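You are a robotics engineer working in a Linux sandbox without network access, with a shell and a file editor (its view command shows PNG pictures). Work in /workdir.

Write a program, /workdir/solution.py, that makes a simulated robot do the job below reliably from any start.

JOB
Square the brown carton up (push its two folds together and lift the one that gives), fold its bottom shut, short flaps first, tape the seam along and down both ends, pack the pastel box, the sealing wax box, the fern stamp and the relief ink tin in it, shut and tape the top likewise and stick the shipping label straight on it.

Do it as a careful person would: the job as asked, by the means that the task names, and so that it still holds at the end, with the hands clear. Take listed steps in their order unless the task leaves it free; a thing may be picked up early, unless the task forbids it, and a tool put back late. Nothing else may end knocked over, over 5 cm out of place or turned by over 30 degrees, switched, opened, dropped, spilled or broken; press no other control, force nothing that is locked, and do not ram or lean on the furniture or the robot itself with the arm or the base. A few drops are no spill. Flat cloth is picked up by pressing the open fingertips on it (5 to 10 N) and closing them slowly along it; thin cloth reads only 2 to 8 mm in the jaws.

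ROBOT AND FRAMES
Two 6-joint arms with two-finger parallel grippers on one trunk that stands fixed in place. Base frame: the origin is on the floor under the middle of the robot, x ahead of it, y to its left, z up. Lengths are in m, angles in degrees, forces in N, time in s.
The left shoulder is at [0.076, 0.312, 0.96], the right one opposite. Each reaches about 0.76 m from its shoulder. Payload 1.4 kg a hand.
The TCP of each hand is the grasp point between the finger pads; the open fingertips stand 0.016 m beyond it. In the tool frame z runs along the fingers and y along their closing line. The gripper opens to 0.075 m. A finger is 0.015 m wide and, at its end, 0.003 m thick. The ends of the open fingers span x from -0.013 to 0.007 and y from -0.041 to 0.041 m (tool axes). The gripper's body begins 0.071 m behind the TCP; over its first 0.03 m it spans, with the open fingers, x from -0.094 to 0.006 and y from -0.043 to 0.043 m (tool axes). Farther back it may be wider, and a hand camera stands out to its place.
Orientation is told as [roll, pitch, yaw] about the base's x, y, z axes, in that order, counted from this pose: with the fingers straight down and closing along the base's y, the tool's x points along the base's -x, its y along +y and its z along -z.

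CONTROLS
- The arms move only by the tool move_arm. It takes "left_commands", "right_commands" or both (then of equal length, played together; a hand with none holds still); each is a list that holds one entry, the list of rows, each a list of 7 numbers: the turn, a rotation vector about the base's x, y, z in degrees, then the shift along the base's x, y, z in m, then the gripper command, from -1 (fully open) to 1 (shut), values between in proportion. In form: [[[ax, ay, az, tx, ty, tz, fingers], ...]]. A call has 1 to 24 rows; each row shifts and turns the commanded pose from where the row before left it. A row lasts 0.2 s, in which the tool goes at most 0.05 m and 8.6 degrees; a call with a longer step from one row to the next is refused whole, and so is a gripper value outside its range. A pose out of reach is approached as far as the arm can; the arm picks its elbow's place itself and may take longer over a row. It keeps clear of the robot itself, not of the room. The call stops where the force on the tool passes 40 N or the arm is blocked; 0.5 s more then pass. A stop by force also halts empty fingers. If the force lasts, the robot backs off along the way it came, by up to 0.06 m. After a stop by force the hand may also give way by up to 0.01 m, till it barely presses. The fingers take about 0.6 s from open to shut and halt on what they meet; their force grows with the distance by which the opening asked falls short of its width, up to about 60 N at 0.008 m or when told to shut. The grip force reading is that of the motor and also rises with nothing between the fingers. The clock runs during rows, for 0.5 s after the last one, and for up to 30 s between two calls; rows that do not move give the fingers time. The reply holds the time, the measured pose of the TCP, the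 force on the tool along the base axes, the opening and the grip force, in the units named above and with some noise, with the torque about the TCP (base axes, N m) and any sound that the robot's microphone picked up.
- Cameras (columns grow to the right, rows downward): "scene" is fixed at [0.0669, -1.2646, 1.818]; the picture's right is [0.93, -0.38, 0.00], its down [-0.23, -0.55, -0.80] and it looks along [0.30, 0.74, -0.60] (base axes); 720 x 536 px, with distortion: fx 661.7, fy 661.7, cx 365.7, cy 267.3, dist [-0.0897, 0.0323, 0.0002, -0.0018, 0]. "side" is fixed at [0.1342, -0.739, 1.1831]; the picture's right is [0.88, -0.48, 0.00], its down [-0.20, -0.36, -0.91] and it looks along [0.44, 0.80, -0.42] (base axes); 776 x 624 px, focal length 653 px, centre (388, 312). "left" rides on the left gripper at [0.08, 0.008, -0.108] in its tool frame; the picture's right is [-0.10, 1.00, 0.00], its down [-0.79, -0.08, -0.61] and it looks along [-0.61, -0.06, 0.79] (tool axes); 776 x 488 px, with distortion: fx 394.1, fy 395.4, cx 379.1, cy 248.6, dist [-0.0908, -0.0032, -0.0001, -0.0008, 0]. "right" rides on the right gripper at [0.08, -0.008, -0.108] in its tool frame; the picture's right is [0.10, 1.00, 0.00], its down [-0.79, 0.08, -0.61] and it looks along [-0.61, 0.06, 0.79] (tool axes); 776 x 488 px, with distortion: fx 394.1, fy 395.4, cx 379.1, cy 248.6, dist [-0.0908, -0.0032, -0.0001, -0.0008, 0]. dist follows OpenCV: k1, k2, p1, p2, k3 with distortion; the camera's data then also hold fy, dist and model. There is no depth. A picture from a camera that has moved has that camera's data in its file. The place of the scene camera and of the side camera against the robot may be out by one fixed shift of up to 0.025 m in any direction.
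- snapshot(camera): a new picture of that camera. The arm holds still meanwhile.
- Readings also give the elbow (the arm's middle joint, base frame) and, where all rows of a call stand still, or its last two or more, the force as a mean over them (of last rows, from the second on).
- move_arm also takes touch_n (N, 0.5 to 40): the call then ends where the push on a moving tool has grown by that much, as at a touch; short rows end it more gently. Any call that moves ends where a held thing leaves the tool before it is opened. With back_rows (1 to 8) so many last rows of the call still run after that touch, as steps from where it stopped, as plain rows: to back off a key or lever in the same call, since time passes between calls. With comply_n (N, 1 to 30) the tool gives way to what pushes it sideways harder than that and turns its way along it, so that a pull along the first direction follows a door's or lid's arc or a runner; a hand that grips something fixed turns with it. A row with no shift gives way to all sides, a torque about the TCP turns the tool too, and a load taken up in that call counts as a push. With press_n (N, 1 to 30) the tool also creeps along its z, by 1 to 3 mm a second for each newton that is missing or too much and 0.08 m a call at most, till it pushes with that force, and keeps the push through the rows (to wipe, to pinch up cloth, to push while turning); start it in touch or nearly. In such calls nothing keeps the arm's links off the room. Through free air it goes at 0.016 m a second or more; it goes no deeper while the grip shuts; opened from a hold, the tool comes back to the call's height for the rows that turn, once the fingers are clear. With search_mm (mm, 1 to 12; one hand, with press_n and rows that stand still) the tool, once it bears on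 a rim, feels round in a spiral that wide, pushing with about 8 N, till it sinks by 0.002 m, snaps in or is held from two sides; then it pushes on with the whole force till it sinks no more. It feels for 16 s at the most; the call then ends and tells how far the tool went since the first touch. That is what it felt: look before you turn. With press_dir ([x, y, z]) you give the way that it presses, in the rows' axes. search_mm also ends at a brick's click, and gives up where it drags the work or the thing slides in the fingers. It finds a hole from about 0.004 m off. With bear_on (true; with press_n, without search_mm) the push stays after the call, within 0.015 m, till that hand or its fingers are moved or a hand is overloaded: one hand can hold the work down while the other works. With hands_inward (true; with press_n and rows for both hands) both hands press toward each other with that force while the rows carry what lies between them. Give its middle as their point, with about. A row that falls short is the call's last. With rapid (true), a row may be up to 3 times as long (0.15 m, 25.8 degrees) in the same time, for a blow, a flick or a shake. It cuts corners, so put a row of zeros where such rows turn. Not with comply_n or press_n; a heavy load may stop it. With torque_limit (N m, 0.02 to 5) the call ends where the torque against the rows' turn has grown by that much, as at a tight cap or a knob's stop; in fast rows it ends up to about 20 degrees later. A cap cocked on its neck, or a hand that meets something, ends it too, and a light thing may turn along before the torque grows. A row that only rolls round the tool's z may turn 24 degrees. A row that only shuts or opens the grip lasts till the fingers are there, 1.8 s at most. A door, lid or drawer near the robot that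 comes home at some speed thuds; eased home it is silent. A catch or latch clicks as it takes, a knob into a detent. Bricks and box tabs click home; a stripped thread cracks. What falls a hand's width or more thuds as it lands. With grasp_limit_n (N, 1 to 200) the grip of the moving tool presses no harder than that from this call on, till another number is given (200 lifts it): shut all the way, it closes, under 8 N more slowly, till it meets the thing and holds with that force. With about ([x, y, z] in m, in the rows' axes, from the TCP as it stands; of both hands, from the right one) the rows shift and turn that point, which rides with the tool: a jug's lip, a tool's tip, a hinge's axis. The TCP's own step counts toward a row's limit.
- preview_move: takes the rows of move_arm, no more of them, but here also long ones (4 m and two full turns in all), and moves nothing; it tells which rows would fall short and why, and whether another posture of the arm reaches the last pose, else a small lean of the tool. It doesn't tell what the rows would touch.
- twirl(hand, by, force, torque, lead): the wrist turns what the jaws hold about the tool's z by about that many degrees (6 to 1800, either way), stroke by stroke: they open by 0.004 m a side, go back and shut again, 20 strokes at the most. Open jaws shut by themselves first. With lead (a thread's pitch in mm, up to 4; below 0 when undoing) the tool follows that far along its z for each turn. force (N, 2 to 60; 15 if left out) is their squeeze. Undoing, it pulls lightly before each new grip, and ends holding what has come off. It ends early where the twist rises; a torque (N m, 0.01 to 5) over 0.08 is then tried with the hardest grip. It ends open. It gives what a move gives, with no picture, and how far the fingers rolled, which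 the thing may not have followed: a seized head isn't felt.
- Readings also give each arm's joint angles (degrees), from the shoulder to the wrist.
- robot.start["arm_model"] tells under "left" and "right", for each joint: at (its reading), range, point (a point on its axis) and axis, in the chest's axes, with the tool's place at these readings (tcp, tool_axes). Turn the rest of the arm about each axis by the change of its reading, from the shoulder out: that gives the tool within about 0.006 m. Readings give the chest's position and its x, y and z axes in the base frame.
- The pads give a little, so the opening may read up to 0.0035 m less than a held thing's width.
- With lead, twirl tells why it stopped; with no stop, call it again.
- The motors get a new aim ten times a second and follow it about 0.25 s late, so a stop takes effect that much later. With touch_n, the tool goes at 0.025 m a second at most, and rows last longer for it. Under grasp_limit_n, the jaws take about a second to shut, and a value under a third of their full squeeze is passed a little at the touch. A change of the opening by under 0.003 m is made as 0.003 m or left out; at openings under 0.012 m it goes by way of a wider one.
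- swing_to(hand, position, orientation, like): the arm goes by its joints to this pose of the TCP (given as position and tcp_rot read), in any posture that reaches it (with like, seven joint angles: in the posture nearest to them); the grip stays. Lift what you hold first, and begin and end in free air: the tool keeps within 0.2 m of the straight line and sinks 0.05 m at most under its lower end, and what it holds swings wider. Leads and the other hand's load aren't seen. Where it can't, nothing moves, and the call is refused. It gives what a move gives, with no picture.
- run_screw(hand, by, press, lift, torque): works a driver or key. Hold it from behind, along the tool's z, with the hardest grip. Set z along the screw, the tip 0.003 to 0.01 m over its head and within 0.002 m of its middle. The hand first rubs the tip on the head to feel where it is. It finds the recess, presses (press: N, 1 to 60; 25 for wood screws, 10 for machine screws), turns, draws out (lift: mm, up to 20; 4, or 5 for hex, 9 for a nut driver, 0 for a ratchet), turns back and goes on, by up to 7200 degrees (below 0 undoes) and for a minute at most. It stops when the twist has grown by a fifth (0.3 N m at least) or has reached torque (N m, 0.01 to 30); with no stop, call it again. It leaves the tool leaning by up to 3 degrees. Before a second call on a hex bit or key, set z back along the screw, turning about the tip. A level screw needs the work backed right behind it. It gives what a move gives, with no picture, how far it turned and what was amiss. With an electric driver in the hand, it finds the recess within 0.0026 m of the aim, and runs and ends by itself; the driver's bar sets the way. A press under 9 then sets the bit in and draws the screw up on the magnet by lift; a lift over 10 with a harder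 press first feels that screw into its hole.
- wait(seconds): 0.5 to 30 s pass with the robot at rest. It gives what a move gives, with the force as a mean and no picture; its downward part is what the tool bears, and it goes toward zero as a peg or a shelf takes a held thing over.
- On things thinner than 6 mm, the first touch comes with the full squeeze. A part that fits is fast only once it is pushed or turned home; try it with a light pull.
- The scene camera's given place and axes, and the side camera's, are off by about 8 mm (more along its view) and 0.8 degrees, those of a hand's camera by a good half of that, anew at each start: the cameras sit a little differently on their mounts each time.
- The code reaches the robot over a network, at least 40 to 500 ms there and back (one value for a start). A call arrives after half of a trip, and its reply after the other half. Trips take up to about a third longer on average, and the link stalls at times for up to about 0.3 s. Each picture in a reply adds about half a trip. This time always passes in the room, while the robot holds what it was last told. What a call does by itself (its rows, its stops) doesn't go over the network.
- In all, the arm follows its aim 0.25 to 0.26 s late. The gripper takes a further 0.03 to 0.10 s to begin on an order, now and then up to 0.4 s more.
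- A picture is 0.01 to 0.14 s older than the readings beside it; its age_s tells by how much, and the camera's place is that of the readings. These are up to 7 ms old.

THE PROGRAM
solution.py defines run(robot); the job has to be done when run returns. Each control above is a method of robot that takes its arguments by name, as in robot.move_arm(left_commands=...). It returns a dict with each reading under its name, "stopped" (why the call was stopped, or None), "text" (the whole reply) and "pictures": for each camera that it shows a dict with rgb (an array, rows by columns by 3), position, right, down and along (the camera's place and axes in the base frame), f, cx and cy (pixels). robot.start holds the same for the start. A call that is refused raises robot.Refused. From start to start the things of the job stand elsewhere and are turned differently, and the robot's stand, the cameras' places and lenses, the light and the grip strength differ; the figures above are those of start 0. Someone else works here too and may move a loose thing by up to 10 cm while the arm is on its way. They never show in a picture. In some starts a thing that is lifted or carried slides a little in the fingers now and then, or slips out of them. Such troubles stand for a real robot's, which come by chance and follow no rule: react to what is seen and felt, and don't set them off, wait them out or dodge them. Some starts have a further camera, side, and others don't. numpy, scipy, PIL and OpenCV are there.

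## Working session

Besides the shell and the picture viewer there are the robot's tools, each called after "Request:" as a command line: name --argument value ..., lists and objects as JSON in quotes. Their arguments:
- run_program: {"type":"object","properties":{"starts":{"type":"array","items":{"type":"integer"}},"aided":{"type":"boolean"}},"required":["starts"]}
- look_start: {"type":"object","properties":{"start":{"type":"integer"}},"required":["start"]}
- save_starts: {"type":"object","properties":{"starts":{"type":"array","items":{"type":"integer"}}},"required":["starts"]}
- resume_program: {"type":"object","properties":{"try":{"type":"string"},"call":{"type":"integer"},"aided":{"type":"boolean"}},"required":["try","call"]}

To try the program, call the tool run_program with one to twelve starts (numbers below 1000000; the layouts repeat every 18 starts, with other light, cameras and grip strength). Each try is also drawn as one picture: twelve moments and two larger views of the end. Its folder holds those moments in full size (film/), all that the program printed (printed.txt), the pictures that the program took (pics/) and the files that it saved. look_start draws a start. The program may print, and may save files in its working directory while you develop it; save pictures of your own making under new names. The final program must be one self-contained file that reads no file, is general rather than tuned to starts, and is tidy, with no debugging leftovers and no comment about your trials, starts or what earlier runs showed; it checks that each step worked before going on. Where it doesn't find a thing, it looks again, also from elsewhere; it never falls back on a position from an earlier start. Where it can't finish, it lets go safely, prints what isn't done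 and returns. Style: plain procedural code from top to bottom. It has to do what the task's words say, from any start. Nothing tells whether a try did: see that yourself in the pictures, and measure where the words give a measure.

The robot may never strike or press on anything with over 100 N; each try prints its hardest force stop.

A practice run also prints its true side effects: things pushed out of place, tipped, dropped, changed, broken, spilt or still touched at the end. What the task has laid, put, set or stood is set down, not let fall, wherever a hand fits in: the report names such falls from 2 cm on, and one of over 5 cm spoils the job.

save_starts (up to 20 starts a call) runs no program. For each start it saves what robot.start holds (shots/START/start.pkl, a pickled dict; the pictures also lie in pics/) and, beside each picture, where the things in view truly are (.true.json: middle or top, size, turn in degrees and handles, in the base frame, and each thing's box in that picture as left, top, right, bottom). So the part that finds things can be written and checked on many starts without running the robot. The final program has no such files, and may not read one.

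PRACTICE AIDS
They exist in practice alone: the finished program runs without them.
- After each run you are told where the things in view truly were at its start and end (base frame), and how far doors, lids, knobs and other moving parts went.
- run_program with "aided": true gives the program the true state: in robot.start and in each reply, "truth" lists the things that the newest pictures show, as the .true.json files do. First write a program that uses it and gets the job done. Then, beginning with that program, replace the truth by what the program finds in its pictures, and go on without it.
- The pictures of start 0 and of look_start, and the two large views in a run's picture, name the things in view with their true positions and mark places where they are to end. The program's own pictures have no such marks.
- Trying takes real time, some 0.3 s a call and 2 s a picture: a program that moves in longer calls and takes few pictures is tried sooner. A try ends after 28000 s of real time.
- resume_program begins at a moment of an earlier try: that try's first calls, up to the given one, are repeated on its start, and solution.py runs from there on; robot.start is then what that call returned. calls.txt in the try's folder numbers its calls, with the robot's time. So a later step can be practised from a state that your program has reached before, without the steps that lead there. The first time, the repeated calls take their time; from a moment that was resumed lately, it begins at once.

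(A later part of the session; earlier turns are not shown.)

```bash
cd /workdir; cat p/2_vision.py
```

```text
# ---------------------------------------------------------------- the things

LONG, SHORT, CARD = 0.105, 0.07, 0.0035  # half the carton's length and width between creases; its card
LONG_CREASE, SHORT_CREASE, FLAP = 0.0507, 0.0467, 0.0712  # creases from the carton's middle; flap length
TUBE, BODY = LONG_CREASE + FLAP, 0.0535  # half the carton's height with flaps out, and with flaps shut
BLUE, BROWN = np.array([4.39, 4.6, 4.81]), np.array([5.06, 4.86, 4.54])  # table and card, as log RGB
UNSEEN = BLUE - 0.55
GOODS = {"relief ink tin": (0.05, 0.05, 0.035), "pastel box": (0.085, 0.048, 0.022),
         "sealing wax box": (0.075, 0.036, 0.02), "fern stamp": (0.056, 0.044, 0.024)}
LABEL = (0.09, 0.06, 0.075)  # its length, its width, and its height on the feeder
HUB, ROLLER = np.array([0.19, 0.025, 0]), np.array([0.295, -0.032, 0])  # from the end of the gun's handle
GUN_HEIGHT = 0.029  # of its middle, where it lies


def carton_level(carton):
    """Height of the carton's middle."""
    return CARD + SHORT * sind(carton["square"]) if carton["lying"] else BODY if carton["foot"] else TUBE


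def carton_solids(**changes):
    """Walls and flaps of the carton.  Its spot is under its middle, with y along the long walls.

    It stands on its foot end or lies with that end toward the spot's x.  "square" is the angle between its
    walls and "foot" that of the flaps at the foot end; "flaps" has those of the other end: the near and the
    far long flap, the right and the left short one.
    """
    if g.carton is None:
        return []
    carton = {**g.carton, **changes}
    slant = np.array([cosd(carton["square"]), 0, sind(carton["square"])])
    across, solids = np.cross(slant, Y), []
    walls = (-SHORT * slant, X, -Z), (SHORT * slant, -X, Z), (LONG * X, slant, -across), (-LONG * X, -slant, across)
    sizes = [(LONG, LONG_CREASE)] * 2 + [(SHORT, SHORT_CREASE)] * 2
    for (centre, along, out), (length, crease), flap_angle in zip(walls, sizes, carton["flaps"]):
        centre = centre + CARD / 2 * out
        solids.append((centre, np.c_[along, Y, out], (length, crease, CARD / 2)))
        for way, angle in ((-Y, flap_angle), (Y, carton["foot"])):
            flap = way * cosd(angle) - out * sind(angle)
            solids.append((centre + crease * way + FLAP / 2 * flap, np.c_[along, flap, np.cross(along, flap)],
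                           (length - CARD, FLAP / 2, CARD / 2)))
    middle = at(carton["spot"], carton_level(carton) * Z)
    R = about(Z, carton["spot"][2]) @ (np.c_[-Y, X, Z] if carton["lying"] else np.c_[-Y, -Z, X])
    return [(middle + R @ centre, R @ frame, np.array(half)) for centre, frame, half in solids]


def carton_points(**changes):
    """Points all over the carton."""
    steps = options(np.linspace(-1, 1, 6), (-1, 1), [0]).T
    return np.vstack([middle + steps * half @ R.T for middle, R, half in carton_solids(**changes)])


TABLE_TOP = [block(ZERO, (0.5, 0, -0.5), (1, 1.5, 0.5))]


def surroundings(but=()):
    """All that stands on the table besides the carton, as solids."""
    solids = [block(ZERO, (0.5, 0, 0.04), (1, 1.5, 0.04))]
    if g.feeder is not None:
        solids = [block(g.feeder, (0.045, 0, 0.037), (0.06, 0.058, 0.037)),
                  block(g.feeder, (-0.03, 0, 0.075), (0.015, 0.03, 0.002))] * ("feeder" not in but)
    if g.board is not None:
        tilt = about(Z, g.board[2]) @ about(Y, 30)
        solids.append((origin(g.board) + tilt @ [0.05, 0, 0.15], tilt, np.array([0.05, 1, 0.165])))
    if g.gun is not None and "gun" not in but:
        roll = beside(g.gun, *HUB[:2])
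        solids += [block(roll + turn * Z, 0.029 * Z, (0.052, 0.021, 0.029)) for turn in range(0, 180, 45)]
        solids += [block(g.gun, (0.065, 0, 0.023), (0.065, 0.012, 0.023)),
                   block(g.gun, (0.27, -0.008, 0.03), (0.038, 0.037, 0.03))]
    for name, spot in g.goods.items():
        if name not in but:
            solids.append(block(spot, GOODS[name] * Z / 2, np.array(GOODS[name]) / 2))
    return solids


def everything():
    return TABLE_TOP + surroundings() + carton_solids()


# ---------------------------------------------------------------- seeing

def camera_pose(picture, arm=None, error=None):
    """Where a picture was truly taken from: the camera's place, and its right, down and along as columns."""
    hand, (place_told, axes_told) = picture["hand"], picture["told"]
    if hand is None:
        error = g.scene_error if error is None else error
        return place_told + error[:3], rot(error[3:]) @ axes_told
    arm, q = arm or g.arm[hand], picture["q"]
    p, R, _, _ = forward(hand, q + joint_error(arm, q, picture["weight"]) - 0.1 * picture["way"])
    return p + arm["shift"] + R @ (place_told + arm["mount"][:3]), R @ rot(arm["mount"][3:]) @ axes_told


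def pixel(picture, P, pose=None):
    eye, R = pose or picture["pose"]
    d = (P - eye) @ R
    return picture["centre"] + picture["f"] * d[..., :2] / np.maximum(d[..., 2:], 0.01)


def sample(image, uv):
    grid = uv.reshape(-1, uv.shape[-2], 2).astype(np.float32)
    rows = [cv2.remap(image, grid[i:i + 30000], None, cv2.INTER_LINEAR) for i in range(0, len(grid), 30000)]
    return np.concatenate(rows).reshape(uv.shape[:-1] + image.shape[2:])


def finger_solid(width, side):
    """Corners of a finger's hull in the tool frame."""
    return np.array([(x, side * (width / 2 + y), z) for x, y, z in (
        (0.009, -0.002, 0.018), (-0.013, -0.002, 0.018), (0.009, 0.006, 0.018), (-0.013, 0.006, 0.018),
        (0.009, -0.002, -0.06), (0.009, 0.03, -0.055), (-0.094, -0.002, -0.06), (-0.094, 0.024, -0.06))])


def develop(raw, camera):
    """A picture without distortion, in logarithms, with a mask of what the robot itself leaves open.

    A camera's colour cast is taken from the blue table in its first picture.
    """
    hand = camera if camera in SIDE else None
    f = raw["f"] * (0.92 if hand else 1)
    lens = np.array([[raw["f"], 0, raw["cx"]], [0, raw.get("fy", raw["f"]), raw["cy"]], [0, 0, 1.0]])
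    ideal = np.array([[f, 0, raw["cx"]], [0, f, raw["cy"]], [0, 0, 1.0]])
    rgb = cv2.undistort(np.maximum(raw["rgb"], 1), lens, np.array(raw.get("dist", [0] * 5), float), None, ideal)
    told = np.array(raw["position"], float), np.c_[raw["right"], raw["down"], raw["along"]]
    picture = {"camera": camera, "hand": hand, "f": f, "centre": ideal[:2, 2], "told": told,
               "log": cv2.GaussianBlur(np.log(rgb.astype(np.float32) + 10), (0, 0), 0.7)}
    hidden = cv2.dilate((rgb.max(2) == 0).astype(np.uint8), np.ones((9, 9)))
    if hand:
        p, R = read_pose(hand)
        picture.update(told=((told[0] - p) @ R, R.T @ told[1]), q=joints(hand), way=g.way[hand],
                       weight=g.load[hand][0], width=opening(hand))
        rail = options((-0.094, 0.009), (-0.06, 0.06), (-0.066, -0.09)).T
        for corners in (finger_solid(opening(hand), 1), finger_solid(opening(hand), -1), rail):
            uv = pixel(picture, corners, picture["told"])
            cv2.fillConvexPoly(hidden, cv2.convexHull(uv.astype(np.int32)), 1)
    picture["pose"] = camera_pose(picture)
    rows, columns = np.indices(hidden.shape)[:, ::8, ::8]
    rays = np.c_[(np.c_[columns.ravel(), rows.ravel()] - picture["centre"]) / f, np.ones(rows.size)]
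    trunk = crosses(picture["pose"][0], picture["pose"][0] + rays @ picture["pose"][1].T, TRUNK).reshape(rows.shape)
    hidden |= cv2.resize(trunk.astype(np.uint8), hidden.shape[::-1])
    for mask, part, arms in (("bare", np.s_[:29], set(SIDE) - {hand}), ("open", np.s_[29:], SIDE)):
        for arm in arms:
            P, radii = (values[part] for values in balls(arm, measured(arm)))
            depths = (P - picture["pose"][0]) @ picture["pose"][1][:, 2]
            for uv, depth, radius in zip(pixel(picture, P[None])[0], depths, radii):
                if depth > 0.06:
                    cv2.circle(hidden, (int(uv[0]), int(uv[1])), int(f * (radius + 0.008) / depth), 1, -1)
        picture[mask] = 1 - hidden.astype(np.float32)
    if camera not in g.cast:
        colour, visible = seen(picture, grid(np.array([0.48, -0.1, 0]), (0.25, 0.45), 0.005))
        colour = colour[visible & (colour[..., 2] > 4.2)]
        blueness = colour[:, 2] - colour[:, 0]
        g.cast[camera] = np.median(colour[blueness > np.percentile(blueness, 70)], 0) - BLUE
    picture["log"] -= g.cast[camera].astype(np.float32)
    return picture


def shoot(camera):
    g.reply = {**g.reply, **g.robot.snapshot(camera=camera)}
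    return develop(g.reply["pictures"][camera], camera)


def grid(spot, half, cell, height=0):
    """Points of a level raster around a spot; rows run along its x, columns along its y."""
    x, y = (np.arange(-round(h / cell), round(h / cell) + 1) * cell for h in half)
    return at(spot, np.stack(np.broadcast_arrays(x[:, None], y, height), -1))


def seen(picture, P):
    """Colour at points, and whether they are in sight."""
    uv = pixel(picture, P)
    return sample(picture["log"], uv), sample(picture["open"], uv) > 0.9


def mosaic(pictures, P):
    """Median colour at points over the pictures that show them."""
    colours, visible = map(np.array, zip(*(seen(picture, P) for picture in pictures)))
    colours, count = np.sort(np.where(visible[..., None], colours, 9), 0), visible.sum(0)[None, ..., None]
    middle = np.take_along_axis(colours, np.maximum(count - 1, 0) // 2, 0) + np.take_along_axis(colours, count // 2, 0)
    return np.where(count > 0, middle / 2, UNSEEN)[0].astype(np.float32)


def tint(colour):
    return np.stack([colour[..., 0] - colour[..., 1], colour[..., 1] - colour[..., 2]], -1)


def like(colour, model, spread=(0.13, 0.22), darker=0.7):
    """How much colours look like a model colour that may lie in shade, from 0 to 1."""
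    shade = np.minimum(colour.mean(-1) - model.mean() + darker, 0) / 0.4
    return np.exp(-(((tint(colour) - tint(model)) / spread) ** 2).sum(-1) - shade ** 2).astype(np.float32)


def is_blue(colour):
    return (colour[..., 2] - colour[..., 0] > 0.22) & (colour[..., 1] > colour[..., 0] + 0.05) & (colour[..., 2] > 4.3)


def redness(colour):
    return np.clip((colour[..., 0] - colour[..., 1] - 0.45) / 0.25, 0, 1) * (colour[..., 1] - colour[..., 2] < 0.35)


def crosses(eye, P, solids):
    """Whether the lines of sight through points meet a solid."""
    met = np.zeros(len(P), bool)
    for middle, R, half in solids:
        start, ray = (eye - middle) @ R, (P - eye) @ R + 1e-12
        a, b = (-half - start) / ray, (half - start) / ray
        met |= np.maximum(np.minimum(a, b).max(1), 0) < np.maximum(a, b).min(1)
    return met


def outline(solids, eye, step=0.008):
    """Points on the solids' outline as seen from an eye: places, outward normals, numbers of their solids."""
    found = []
    for number, (middle, R, half) in enumerate(solids):
        view = (eye - middle) @ R
        for k, a, b in itertools.product(range(3), (1, -1), (1, -1)):
            i, j = (k + 1) % 3, (k + 2) % 3
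            if (a * view[i] > half[i]) != (b * view[j] > half[j]) and half[k] > step / 2:
                edge = a * half[i] * R[:, i] + b * half[j] * R[:, j]
                normal = unit(np.cross(R[:, k], middle + edge - eye))
                for t in np.linspace(-half[k], half[k], int(2 * half[k] / step) + 2)[1:-1]:
                    found.append(np.r_[middle + edge + t * R[:, k], normal * np.sign(normal @ edge), number])
    P, N, numbers = np.split(np.array(found), (3, 6), 1)
    outer = ~np.any([crosses(eye, P + d * N, solids) for d in (0.0005, 0.005, 0.009)], 0)
    return P[outer], N[outer], numbers[outer, 0].astype(int)


def flatten(picture, P, N):
    """Outline points and their normals in the picture."""
    uv = pixel(picture, P)
    n = unit((pixel(picture, P + 0.001 * np.cross(N, P - picture["pose"][0])) - uv)[:, ::-1] * [1, -1] + 1e-9)
    return uv, n * np.sign(((pixel(picture, P + 0.001 * N) - uv) * n).sum(1))[:, None]


def edges(picture, inside, P, N, reach):
    """Seeks each outline point's edge along its normal: (found, in sight, pixels, normals).

    inside tells for each pixel how much it looks like the thing.
    """
    uv, n = flatten(picture, P, N)
    t = np.arange(-reach - 5, reach + 5.1, 0.5)
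    line, aside = uv[:, None] + t[:, None] * n[:, None], n[:, None, ::-1] * [1, -1]
    colour = np.mean([sample(picture["log"], line + s * aside) for s in (-1.5, 0, 1.5)], 0)
    own, free = sample(inside, line), sample(picture["open"], line)
    change = colour[:, 12:-8] - colour[:, 8:-12]
    contrast = norm(tint(change)) + 0.25 * np.abs(change.mean(2))
    score = contrast * np.maximum(own[:, 2:-18], own[:, 5:-15]) * (1 - 0.8 * own[:, 18:-2])
    score *= np.minimum(free[:, :-20], free[:, 20:]) * np.exp(-(t[10:-10] / (1.5 * reach)) ** 2)
    peak = score.argmax(1)
    near = contrast * (np.abs(np.arange(score.shape[1]) - peak[:, None]) <= 4)
    weight = np.maximum(near - near.max(1, keepdims=True) / 2, 0) + 1e-9
    found = (score.max(1) > 0.03) & (peak > 0) & (peak < score.shape[1] - 1)
    in_sight = free[:, len(t) // 2 - 10:len(t) // 2 + 11].min(1) > 0.9
    return found, in_sight, uv + (weight @ t[10:-10] / weight.sum(1))[:, None] * n, n


def agreement(picture, inside, P, N, width=0.006):
    """How well outlines part what looks like a thing from what does not."""
    soft = cv2.GaussianBlur(inside, (0, 0), 2)
    inner, outer = pixel(picture, P - width * N), pixel(picture, P + width * N)
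    free = sample(picture["open"], inner) * sample(picture["open"], outer)
    return ((sample(soft, inner) - sample(soft, outer)) * free).sum(-1)


def fit(pictures, insides, solids, model, count, reaches):
    """Fits the outline of the solids that model(x) gives to the pictures, beginning with the given solids.

    x has count numbers, each in units of its usual spread.  Returns x and, for each picture, how many
    points of the outline were in sight and how many of them lie on an edge.
    """
    x = np.zeros(count)
    for reach in reaches:
        matches = []
        for picture, inside in zip(pictures, insides):
            P, N, numbers = outline(solids, picture["pose"][0])
            found, in_sight, uv, n = edges(picture, inside, P, N, reach)
            middles, frames, _ = map(np.array, zip(*solids))
            local = apply(np.swapaxes(frames[numbers], 1, 2), P - middles[numbers])
            matches.append((numbers[found], local[found], uv[found], n[found], (found | in_sight).sum()))

        def misses(x):
            middles, frames, _ = map(np.array, zip(*model(x)))
            return [((pixel(picture, middles[k] + apply(frames[k], local)) - uv) * n).sum(1)
                    for picture, (k, local, uv, n, _) in zip(pictures, matches)]

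        def cost(x):
            miss = np.concatenate(misses(x)) * 4 / reach
            return np.r_[0.4 * np.sign(miss) * np.sqrt(np.log1p(miss ** 2)), x]

        x = least_squares(cost, x, max_nfev=12, ftol=1e-3).x
        solids = model(x)
    millimetres = [0.001 * picture["f"] / norm(solids[0][0] - picture["pose"][0]) for picture in pictures]
    on_edge = [(np.abs(miss) < 1.4 + size).sum() for miss, size in zip(misses(x), millimetres)]
    return x, np.array([match[-1] for match in matches]), np.array(on_edge)


def viewpoints(hand, points, near, far):
    """Safe poses from which a hand's camera looks at points: poses, joints and the share of points in sight."""
    heading, lean, roll, away = np.random.default_rng(0).uniform((-150, 0, -115, near), (150, 58, 115, far),
                                                                 (3000, 4)).T
    sight = leaning(heading, lean, roll)
    eye, R = points.mean(0) - away[:, None] * sight[..., 2], sight @ about(Y, 23.5)
    p = eye - R @ [0.08, 0, -0.108]
    q = joints_for(hand, p, R)
    good = np.flatnonzero(slack(q) > 9)
    other = balls(OTHER[hand], g.want[OTHER[hand]])
    good = good[clearance(hand, (p[good], R[good]), everything(), other) > 0.04]
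    up, aside, depth = np.moveaxis((points - eye[good, None]) @ R[good] @ about(Y, -37.5), -1, 0)
    up, aside = up / depth, np.abs(aside / depth)
    shown = (up < 0.6) & ((up > 0.1) & (aside < 0.9) | (up > -0.35) & (aside < 0.19))
    return p[good], R[good], q[good], shown.mean(1)


def look(hand, points, count=1, near=0.3, far=0.52):
    """Pictures of points: one from the best posture near by, the others from postures as unlike as can be."""
    p, R, q, share = viewpoints(hand, points, near, far)
    if len(q) < 4 * count:
        return []
    good = np.flatnonzero(share >= min(0.6, np.sort(share)[-4 * count]))
    steep = -(R @ [-0.4, 0, 0.92])[:, 2]
    chosen = [np.argmax(share + 0.6 * steep - 0.002 * norm(q - g.q[hand]))]
    while len(chosen) < count:
        unlike = norm((q[good, None] - q[chosen]) * [1, 1, 1, 1, 1.2, 0.5]).min(1)
        chosen.append(good[(unlike * share[good]).argmax()])
    pictures = []
    while chosen:
        i = chosen.pop(np.abs(q[chosen] - g.q[hand]).max(1).argmin())
        travel(**{hand: (p[i], R[i])})
        pictures.append(shoot(hand))
    return pictures


def park(*hands):
    """Draws hands back toward their shoulders, out of the scene camera's way."""
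    eye = np.array(g.robot.start["pictures"]["scene"]["position"])
    sight = eye + np.linspace(0.3, 1, 30)[:, None] * ([0.44, -0.08, 0.8] - eye)
    goals = {}
    for hand in hands:
        heading = SIDE[hand] * np.arange(0, 71, 10.0)
        p, R = shoulder(hand) + apply(about(Z, heading), [0.23, 0, 0.03]), leaning(heading, 10)
        gap = norm(balls(hand, (p, R))[0][:, :, None] - sight).min((1, 2))
        gap = np.minimum(np.minimum(gap, 0.3), 8 * clearance(hand, (p, R), everything()))
        best = np.argmax(gap - 0.0005 * np.abs(heading))
        goals[hand] = p[best], R[best]
    travel(**goals, jaws=dict.fromkeys(hands, 0.075))
```

```bash
cd /workdir; cat p/3_finding.py p/4_goods.py
```

```text
# ---------------------------------------------------------------- finding things

def find_table(pictures):
    """The blue table: the spot of its near right corner, with y along its front edge."""
    P = grid(np.array([0.4, -0.1, 0]), (0.55, 0.8), 0.004)
    blue = cv2.morphologyEx(is_blue(mosaic(pictures, P)).astype(np.uint8), cv2.MORPH_OPEN, np.ones((6, 6)))
    P = P[blue > 0]
    if len(P) < 2000:
        raise Trouble("the table is not in sight")
    yaws = np.arange(-60, 60, 0.5)
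    fronts = np.percentile(P @ about(Z, yaws)[:, :, 0].T, 0.4, 0) - 0.002
    spots = beside(vector(0, 0, yaws), fronts, (apply(about(Z, -yaws), P.mean(0)))[:, 1])
    inner, outer = (mosaic(pictures, at(spots[:, None], vector(x, np.arange(-0.5, 0.5, 0.01), 0))) for x in (0.012, -0.012))
    edge = is_blue(inner) & (outer[..., 0] > outer[..., 2] - 0.1)
    spot = spots[np.convolve(edge.sum(1), np.hanning(7), "same").argmax()]
    return beside(spot, 0, np.percentile(within(spot, P)[:, 1], 0.5))


def facing(depth, aside):
    """A spot on the table at a depth, to the left of the carton by a distance."""
    return beside(g.table, depth, within(g.table, origin(g.carton["spot"]))[1] + aside)


def find_board(pictures):
    """A spot at the foot of the board that stands behind the carton."""
    P = grid(facing(0.41, -0.03), (0.09, 0.12), 0.002)
    colour = mosaic([picture for picture in pictures if picture["hand"]], P)
    white = ((colour.min(-1) > 4.85) & (np.ptp(colour, axis=-1) < 0.25)).mean(1)
    foot = np.convolve(white, np.r_[np.ones(5), -np.ones(5)], "valid").argmax() + 5
    return beside(g.table, within(g.table, P[foot, 0])[0], 0)


def find_flat_carton(pictures):
    """Finds the flat carton as a card-coloured oblong on the table."""
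    best = (0,)
    for turn in np.arange(-45, 46, 3):
        P = grid(beside(g.table, 0.2, 0.35, turn), (0.42, 0.56), 0.005, 0.01)
        colour = mosaic(pictures, P)
        card = like(colour, BROWN) * (within(g.table, P)[..., 0] > -0.01) - 0.3 - is_blue(colour)
        card = (card * (norm(colour - UNSEEN) > 0.001)).astype(np.float32)
        score = 2 * cv2.boxFilter(card, -1, (70, 49), normalize=False)
        score -= cv2.boxFilter(card, -1, (76, 55), normalize=False)
        i, j = np.unravel_index(score[28:-28, 38:-38].argmax(), (len(P) - 56, P.shape[1] - 76))
        best = max(best, (score[i + 28, j + 38], *P[i + 28, j + 38, :2], g.table[2] + turn))
    if best[0] < 700:
        raise Trouble("the flat carton is not in sight")
    return np.array(best[1:])


def find_mount(pictures):
    """How a hand's camera sits, from the fingertips in its pictures: mean error and a factor of its spread."""
    picture, spread = pictures[0], np.repeat([0.003, 0.4], 3)
    steady = np.percentile([norm(np.hypot(*np.gradient(p["log"], axis=(0, 1)))) for p in pictures], 35, 0)
    steady = cv2.GaussianBlur(np.sqrt(steady).astype(np.float32), (0, 0), 0.8)
    corners = np.array([(0.005, 0.0085, -0.007), (0.005, 0.0024, 0.0155), (0.003, 0, 0.017), (-0.009, 0, 0.016)])
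    rim = np.vstack([np.linspace(a, b, 12) for a, b in zip(corners, corners[1:])]) + picture["width"] / 2 * Y
    shifts = options(*[np.arange(-30, 30.1, 0.5)] * 2).T
    tips, found = rim[18] * [[1, 1, 1], [1, -1, 1]], []
    for side in (1, -1):
        uv = pixel(picture, rim * [1, side, 1], picture["told"])
        found.append(uv[18] + shifts[sample(steady, uv + shifts[:, None]).sum(1).argmax()])

    def cost(x):
        pose = picture["told"][0] + (x * spread)[:3], rot((x * spread)[3:]) @ picture["told"][1]
        return np.r_[(pixel(picture, tips, pose) - found).ravel() / 1.5, x]

    best = least_squares(cost, np.zeros(6))
    if best.cost > 12:
        return np.zeros(6), np.diag(spread)
    return best.x * spread, spread[:, None] * np.linalg.cholesky(np.linalg.inv(best.jac.T @ best.jac))


def calibrate(pictures):
    """Finds the errors of both arms and of all cameras from pictures of the flat carton."""
    spot, arms = g.carton["spot"], dict(g.arm)
    mounts = {hand: find_mount([picture for picture in pictures if picture["hand"] == hand]) for hand in SIDE}
    insides = [like(picture["log"], BROWN) for picture in pictures]
    turns = rot(options(np.arange(-9, 9.1, 0.7), np.arange(-9, 9.1, 0.7), (-6, -3, 0, 3, 6)).T)
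    for picture, inside in zip(pictures, insides):
        eye, R = picture["pose"]
        P, N, _ = outline(carton_solids(), eye, 0.012)
        trials = R @ turns @ R.T
        best = agreement(picture, inside, eye + (P - eye) @ trials, N @ trials, 0.008).argmax()
        picture["pose"] = eye, trials[best] @ R

    def model(x):
        for hand, (offset, shift, give, mount) in zip(SIDE, (np.split(part, (6, 9, 12)) for part in np.split(x[:36], 2))):
            arm = {"offset": offset * [1, 1, 1, 3, 3, 3], "give": arms[hand]["give"] + 0.04 * give,
                   "mount": mounts[hand][0] + mounts[hand][1] @ mount}
            rest = np.array([0, 20, 90, 70, 90, 0.0])
            drift = forward(hand, rest + joint_error(arm, rest))[0] - forward(hand, rest)[0]
            g.arm[hand] = {**arm, "shift": 0.005 * shift - drift}
        g.scene_error = x[36:42] * np.repeat([0.012, 0.6], 3)
        g.carton["spot"] = spot + x[42:] * [0.04, 0.04, 4]
        for picture in pictures:
            picture["pose"] = camera_pose(picture)
        return carton_solids()

    _, in_sight, on_edge = fit(pictures, insides, carton_solids(), model, 45, (14, 9, 5, 3))
    for hand in SIDE:
        g.want[hand] = (*pose_of(hand, g.q[hand]), ZERO)
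    return in_sight, on_edge


def top_cues(name, colour):
    """For the top of a thing: a measure in which it stands out from all around it, and its own mark."""
    red, green, blue = np.moveaxis(colour, -1, 0)
    if name == "relief ink tin":
        return 1.5 * blue - 0.75 * red, (blue - red - 0.5) / 0.6 * (blue > 4.8)
    if name == "hub":
        return red - 1.5 * green + 0.5 * blue, redness(colour) / 4
    marks = {"pastel box": (np.minimum(red, blue) - green - 0.08) / 0.25,
             "sealing wax box": (np.minimum(red - green, 2 * (red - green) - green + blue) - 0.25) / 0.3,
             "fern stamp": np.minimum(green - blue - 0.15, 0.16 - red + green) / 0.12,
             "label": np.minimum(red, blue) - 4.95}
    return red, marks[name]


def find_top(name, pictures, spot, half):
    """The spot of a thing that lies within half of another spot, found by its top; None if it is not there."""
    length, width, height = {**GOODS, "label": LABEL, "hub": (0.076, 0.076, 0.056)}[name]
    turns = np.arange(0, 180, 10.0) if length > width else [0]
    for cell in (0.003, 0.001):
        rim = round((np.hypot(length, width) / 2 + 0.01) / cell)
        P = grid(spot, np.array(half) + rim * cell, cell, height)
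        measure, mark = top_cues(name, mosaic(pictures, P))
        found = []
        for turn in turns:
            u, v, _ = np.moveaxis(grid(np.array([0, 0, -turn]), [rim * cell] * 2, cell), -1, 0)
            sides = np.array([u - length / 2, -u - length / 2, v - width / 2, -v - width / 2])
            out = sides.max(0) if length > width else np.hypot(u, v) - width / 2
            inner = np.clip(0.5 - out / cell, 0, 1)
            band = (np.abs(out) < 0.008) * (sides >= sides.max(0))
            steps = np.array([cv2.filter2D(measure, -1, b * inner / (b * inner).sum() - b * (1 - inner) / (b * (1 - inner)).sum())
                              for b in band])
            score = np.minimum(steps, 0.9).mean(0) + np.minimum(steps.min(0), 0.5)
            score *= np.minimum(cv2.filter2D(np.clip(mark, 0, 1).astype(np.float32), -1, inner / inner.sum()) / 0.08, 1)
            score = (score * (within(g.board, P)[..., 0] < 0.06))[rim:-rim, rim:-rim]
            found.append((score.max(), *P[rim:-rim, rim:-rim].reshape(-1, 3)[score.argmax(), :2], spot[2] + turn))
        score, *spot = max(found)
        spot, half, turns = np.array(spot), (0.006, 0.006), np.arange(-9, 9.1, 1.5) if length > width else [0]
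    return spot if score > 0.3 else None


def red_parts(p, R):
    """The handle and the hub of the gun as solids, for its pose."""
    solids = [(p + R @ [0.065, 0, 0], R, np.array([0.064, 0.01, 0.016]))]
    for turn in range(0, 180, 20):
        solids.append((p + R @ (HUB + 0.026 * Z), R @ about(Z, turn), np.array([0.0375, 0.0066, 0.001])))
    return solids


def gun_pose(spot):
    return place(spot, (GUN_HEIGHT * Z, np.eye(3)))[:2]


def find_gun(pictures, spot, half):
    """The spot of the gun, if its hub lies within half of another spot: under the end of its handle."""
    hub = find_top("hub", pictures, spot, half)
    if hub is None:
        return None
    spots = vector(hub[0], hub[1], spot[2] + np.arange(-70, 71, 2))[:, None]
    handle = mosaic(pictures, at(spots, np.linspace((0.01, 0, 0.04), (0.12, 0, 0.04), 12) - HUB))
    roller = mosaic(pictures, at(spots, ROLLER - HUB + options((-0.005, 0.005), (-0.005, 0.005), [0.056]).T))
    score = redness(handle).mean(1) + np.clip(4.4 - roller.max(-1), 0, 0.5).mean(1)
    hub = spots[np.convolve(score, np.hanning(7), "same").argmax(), 0]
    return fit_gun(pictures, beside(hub, *-HUB[:2]))


def fit_gun(pictures, spot):
    """The spot of the gun if it lies close to a spot, else None."""
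    def moved(x):
        return beside(beside(spot, *HUB[:2]) + x * [0.004, 0.004, 3], *-HUB[:2])

    x, in_sight, on_edge = fit(pictures, [redness(picture["log"]) for picture in pictures], red_parts(*gun_pose(spot)),
                               lambda x: red_parts(*gun_pose(moved(x))), 3, (14, 8, 4))
    log("   gun fit", in_sight, on_edge, x)
    return moved(x) if on_edge.sum() > max(15, 0.45 * in_sight.sum()) else None


def fit_carton(pictures, reach, state):
    """Seeks the carton in a state within reach of its spot: the share of its outline that is found, and its state."""
    carton, insides = {**g.carton, **state}, [like(picture["log"], BROWN) for picture in pictures]
    steps = np.linspace(-1, 1, 25)
    moves = options(reach * steps, reach * steps, 250 * reach * steps[::3]).T
    spots, score = carton["spot"] + moves, -0.5 * norm(moves * [1, 1, 0.002]) / reach
    for picture, inside in zip(pictures, insides):
        P, N, _ = outline(carton_solids(**carton), picture["pose"][0], 0.014)
        score = score + agreement(picture, inside, at(spots[:, None], within(carton["spot"], P)),
                                  N @ about(Z, -moves[:, 2]), 0.005 + reach / 25)
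    carton["spot"] = spots[score.argmax()]
    flat = carton["square"] < 10

    def changed(x):
        return {**carton, "spot": carton["spot"] + x[:3] * [0.01, 0.01, 5],
                "square": carton["square"] + x[3] * (0.3 if flat else 2 if carton["foot"] else 7),
                "flaps": carton["flaps"] + x[4:] * (0.3 if flat else 7)}

    x, in_sight, on_edge = fit(pictures, insides, carton_solids(**carton), lambda x: carton_solids(**changed(x)), 8,
                               (16, 9, 4))
    log("   fit", in_sight, on_edge, round(on_edge.sum() / max(in_sight.sum(), 80), 2))
    return on_edge.sum() / max(in_sight.sum(), 80), changed(x)


def locate_carton(*hands, states=({},)):
    """Finds the carton, in the first of some states or else in the likeliest; tells how far it has moved.

    The given hands look from good postures, and from others if that does not do.
    """
    pictures = [picture for hand in hands for picture in look(hand, carton_points(**states[0]))]
    pictures += [shoot(camera) for camera in ("left", "right", "scene") if camera not in hands]
    found = [fit_carton(pictures, 0.04, states[0])]
    if found[0][0] < 0.72:
        found += [fit_carton(pictures, 0.12, state) for state in states]
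    if max(share for share, _ in found) < 0.62 and hands:
        pictures = [picture for hand in hands for picture in look(hand, carton_points(**states[0]), 2, 0.4, 0.6)]
        park(*hands)
        pictures.append(shoot("scene"))
        found = [fit_carton(pictures, 0.14, state) for state in states]
    share, carton = max(found, key=lambda fitted: fitted[0])
    if share < 0.55:
        raise Trouble("the carton is not where it should be")
    moved, g.carton = carton["spot"] - g.carton["spot"], carton
    return norm(moved * [1, 1, 0.002])


def seek(finder, hand, spot, reach):
    """Finds a thing near a spot: from where a hand is, else from other postures."""
    found = finder([shoot(hand)], spot, (0.04, 0.04))
    for count, half in ((2, reach), (4, 2 * reach)):
        if found is None:
            pictures = look(hand, grid(spot, (half, half), half / 3).reshape(-1, 3), count, 0.28, 0.6)
            found = finder(pictures + [shoot("scene")], spot, (half, half))
    if found is None:
        raise Trouble("a thing is not in sight")
    return found


def survey():
    """Calibrates arms and cameras on the flat carton, and finds all the things."""
    pictures = [develop(g.robot.start["pictures"]["scene"], "scene")]
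    park("left", "right")
    pictures.append(shoot("scene"))
    g.table = find_table(pictures)
    spot = find_flat_carton(pictures)
    g.carton = {"spot": spot, "lying": True, "square": 2, "foot": 0, "flaps": np.zeros(4)}
    g.board = beside(g.table, 0.38, 0)
    zones = {"left": (facing(0.22, 0.26), (0.22, 0.26)), "right": (facing(0.24, -0.28), (0.2, 0.16))}
    for hand, count in (("right", 2), ("left", 4)):
        pictures += look(hand, carton_points(), 6, 0.33, 0.56)
        pictures += look(hand, grid(*zones[hand], 0.04).reshape(-1, 3), count, 0.33, 0.6)
        park(hand)
    pictures.append(shoot("scene"))
    calibrate(pictures[1:])
    g.table = find_table(pictures[1:])
    g.board = find_board(pictures)

    def first(finder, hand, turn=0):
        spot, half = zones[hand]
        found = finder(pictures[1:], spot + turn * Z, np.add(half, 0.06))
        return seek(finder, hand, spot + turn * Z, 0.16) if found is None else found

    g.gun = g.home = first(find_gun, "right", 10)
    g.goods = {name: first(partial(find_top, name), "left") for name in GOODS}
    g.feeder = first(partial(find_top, "label"), "left")
    g.feeder[2] = g.table[2] + wrap(g.feeder[2] - g.table[2], 180)


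# ---------------------------------------------------------------- handling the goods

def best(choices, score, what, least=0):
    """The row of choices with the best score."""
    if score.max() < least:
        raise Trouble("no way within reach to " + what)
    return choices[score.argmax()]


def grip_pose(name, spot, turn, lean, tilt, packing=False):
    """The hand on one of the goods: at its middle, or for packing high up and near one end."""
    length, _, height = GOODS[name]
    back = (length / 2 - 0.017) * (packing and name != "relief ink tin")
    tips = height - 0.011 if packing else max(height - 0.017, 0.005)
    R = leaning(0, lean) @ about(X, tilt)
    p = vector(-back, 0, tips + 0.016 * cosd(lean) + 0.007 * sind(lean) + 0.02 * np.abs(sind(tilt)))
    return place(spot + vector(0, 0, turn), (p, R))


def grips(hand, name, spot, packing=False):
    """Ways to grip one of the goods, as rows (turn, lean, tilt), and their scores for a spot or each of a stack."""
    tin = name == "relief ink tin"
    turns = range(0, 360, 15) if tin else np.add.outer((0, 180), [0] if packing else (-16, -8, 0, 8, 16)).ravel()
    if packing:
        turn, lean, tilt = options(turns, (0, 4) if tin else (17, 20, 23), [0])
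    else:
        turn, lean, tilt = options(np.r_[turns, (90, 270) * (name == "fern stamp")], range(0, 49, 6), range(-18, 19, 6))
    pose = grip_pose(name, spot[..., None, :], turn, lean, tilt, packing)
    score = rate([{hand: pose}, {hand: raised(pose, 0.04)}], surroundings([name]), TABLE_TOP, jaws_for(name))
    doubt = 0.1 * np.abs(tilt) + 0.02 * lean + 0.1 * np.abs(wrap(turn, 90)) * (not tin)
    return np.c_[turn, lean, tilt], np.where(score > 0, np.maximum(np.minimum(score, 5) - doubt + 3, 0.1), score)


def jaws_for(name):
    return min(GOODS[name][1] + 0.028, 0.075)


def holds(hand, low, high):
    if not low < opening(hand) < high:
        raise Trouble("the hand does not hold what it should")


def pick(hand, name, packing=False):
    """Lifts one of the goods a little; returns the grip."""
    for _ in range(4):
        spot = g.goods[name]
        grip = best(*grips(hand, name, spot, packing), "grip the " + name)
        travel(**{hand: hover(hand, grip_pose(name, spot, *grip, packing), 0.085)}, jaws={hand: jaws_for(name)})
        watch = g.want[hand]
        found = seek(partial(find_top, name), hand, spot, 0.13)
        found[2] = spot[2] + wrap(found[2] - spot[2], 180) * (name != "relief ink tin")
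        g.goods[name] = found
        if norm((found - spot) * [1, 1, 0.001]) < 0.015 and g.want[hand] is watch:
            break
    pose = grip_pose(name, g.goods[name], *grip, packing)
    go(**{hand: raised(pose, 0.03)}, step=0.025)
    settle(hand, within=0.003)
    go(**{hand: pose}, step=0.012)
    go(jaws={hand: 0}, grasp_limit_n=18)
    go(**{hand: raised(pose, 0.035)}, step=0.015)
    holds(hand, GOODS[name][1] - 0.005, GOODS[name][0] + 0.003)
    return grip


def hover(hand, pose, height):
    """A pose over another one, leaning as little as reach demands."""
    out = np.cross(unit((pose[0] - shoulder(hand)) * [1, 1, 0]), Z)
    p, R = raised(pose, height)
    R = about(out, np.arange(0, 40, 3.0)) @ R
    return p, R[np.argmax(np.minimum(ease(hand, (p, R)), 5))]


def let_go(hand, width):
    go(jaws={hand: min(width + 0.014, 0.075)}, rows=3, grasp_limit_n=200)


def free_spots(hand, name, spots):
    """Scores of spots as places to set one of the goods down."""
    corners = at(spots[:, None], options((-0.5, 0, 0.5), (-0.5, 0.5), [0.3]).T * GOODS[name])
    gap = distance(corners, surroundings([name]) + carton_solids()).min(1)
    return np.minimum(400 * (gap - 0.025), 400 * (within(g.table, corners)[..., 0].min(1) - 0.015))


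def shift(hand, name):
    """Sets one of the goods down where the left hand can take it: if it is the left hand, out of the way."""
    other = OTHER[hand]
    if g.want[other][0][1] * SIDE[other] < 0.28:
        park(other)
    turn, lean, tilt = pick(hand, name)
    x, y, yaw = options(np.arange(0.24, 0.62, 0.025), np.arange(0.21, 0.56, 0.03) if hand == "left" else np.arange(-0.2, 0.1, 0.025),
                        (-30, -15, 0, 15, 30))
    spots = vector(x, y, yaw + azimuth(vector(x, y, 0) - shoulder(hand)))
    score = free_spots(hand, name, spots)
    spots, score = spots[score > 0], score[score > 0]
    pose = grip_pose(name, spots, 0, lean, tilt)
    score = np.minimum(score, rate([{hand: pose}, {hand: raised(pose, 0.035)}], surroundings([name]), TABLE_TOP, 0.075))
    spots, score = spots[np.argsort(-score)[:150]], np.sort(score)[::-1][:150]
    score = np.minimum(score, grips("left", name, spots, hand == "left")[1].max(1))
    aside = np.abs(wrap(spots[:, 2] - azimuth(origin(spots) - shoulder(hand))))
    spot = best(spots, np.where(score > 0, np.minimum(score, 6) + 6 - 12 * np.abs(spots[:, 1] - 0.3) - 0.02 * aside, -1), "set the " + name + " down")
    pose = grip_pose(name, spot, 0, lean, tilt)
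    carry(hand, name, raised(pose, 0.035))
    go(**{hand: raised(pose, -0.001)}, step=0.012)
    let_go(hand, opening(hand))
    g.goods[name] = spot + (90 * Z if turn % 180 == 90 and name == "fern stamp" else 0)
    go(**{hand: raised(pose, 0.045)}, step=0.025)


def carry(hand, name, pose):
    """Takes one of the goods, which is in the hand, through free air."""
    length, width, height = GOODS[name]
    g.goods.pop(name)
    g.carried[hand] = np.array([(x, 0, 0.012, width / 2) for x in (-length / 3, length / 3)])
    try:
        travel(**{hand: pose})
    finally:
        g.carried[hand] = np.zeros((0, 4))
        g.goods[name] = np.r_[point_of(hand)[:2], 0]


def is_ready(name):
    return g.goods[name][1] > 0.2 and grips("left", name, g.goods[name], True)[1].max() > 1


def clear_goods():
    """Moves the goods out of the carton's way, to where the left hand can take them for packing."""
    for _ in range(12):
        waiting = [name for name in GOODS if not is_ready(name)]
        if not waiting:
            return
        ways = [(min(grips(hand, name, g.goods[name])[1].max(), 1.5 + 4 * (hand == "left")), g.goods[name][1], hand, name)
                for name in waiting for hand in SIDE]
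        attempt(shift, *max(ways)[2:])
    raise Trouble("the goods are in the way")
```

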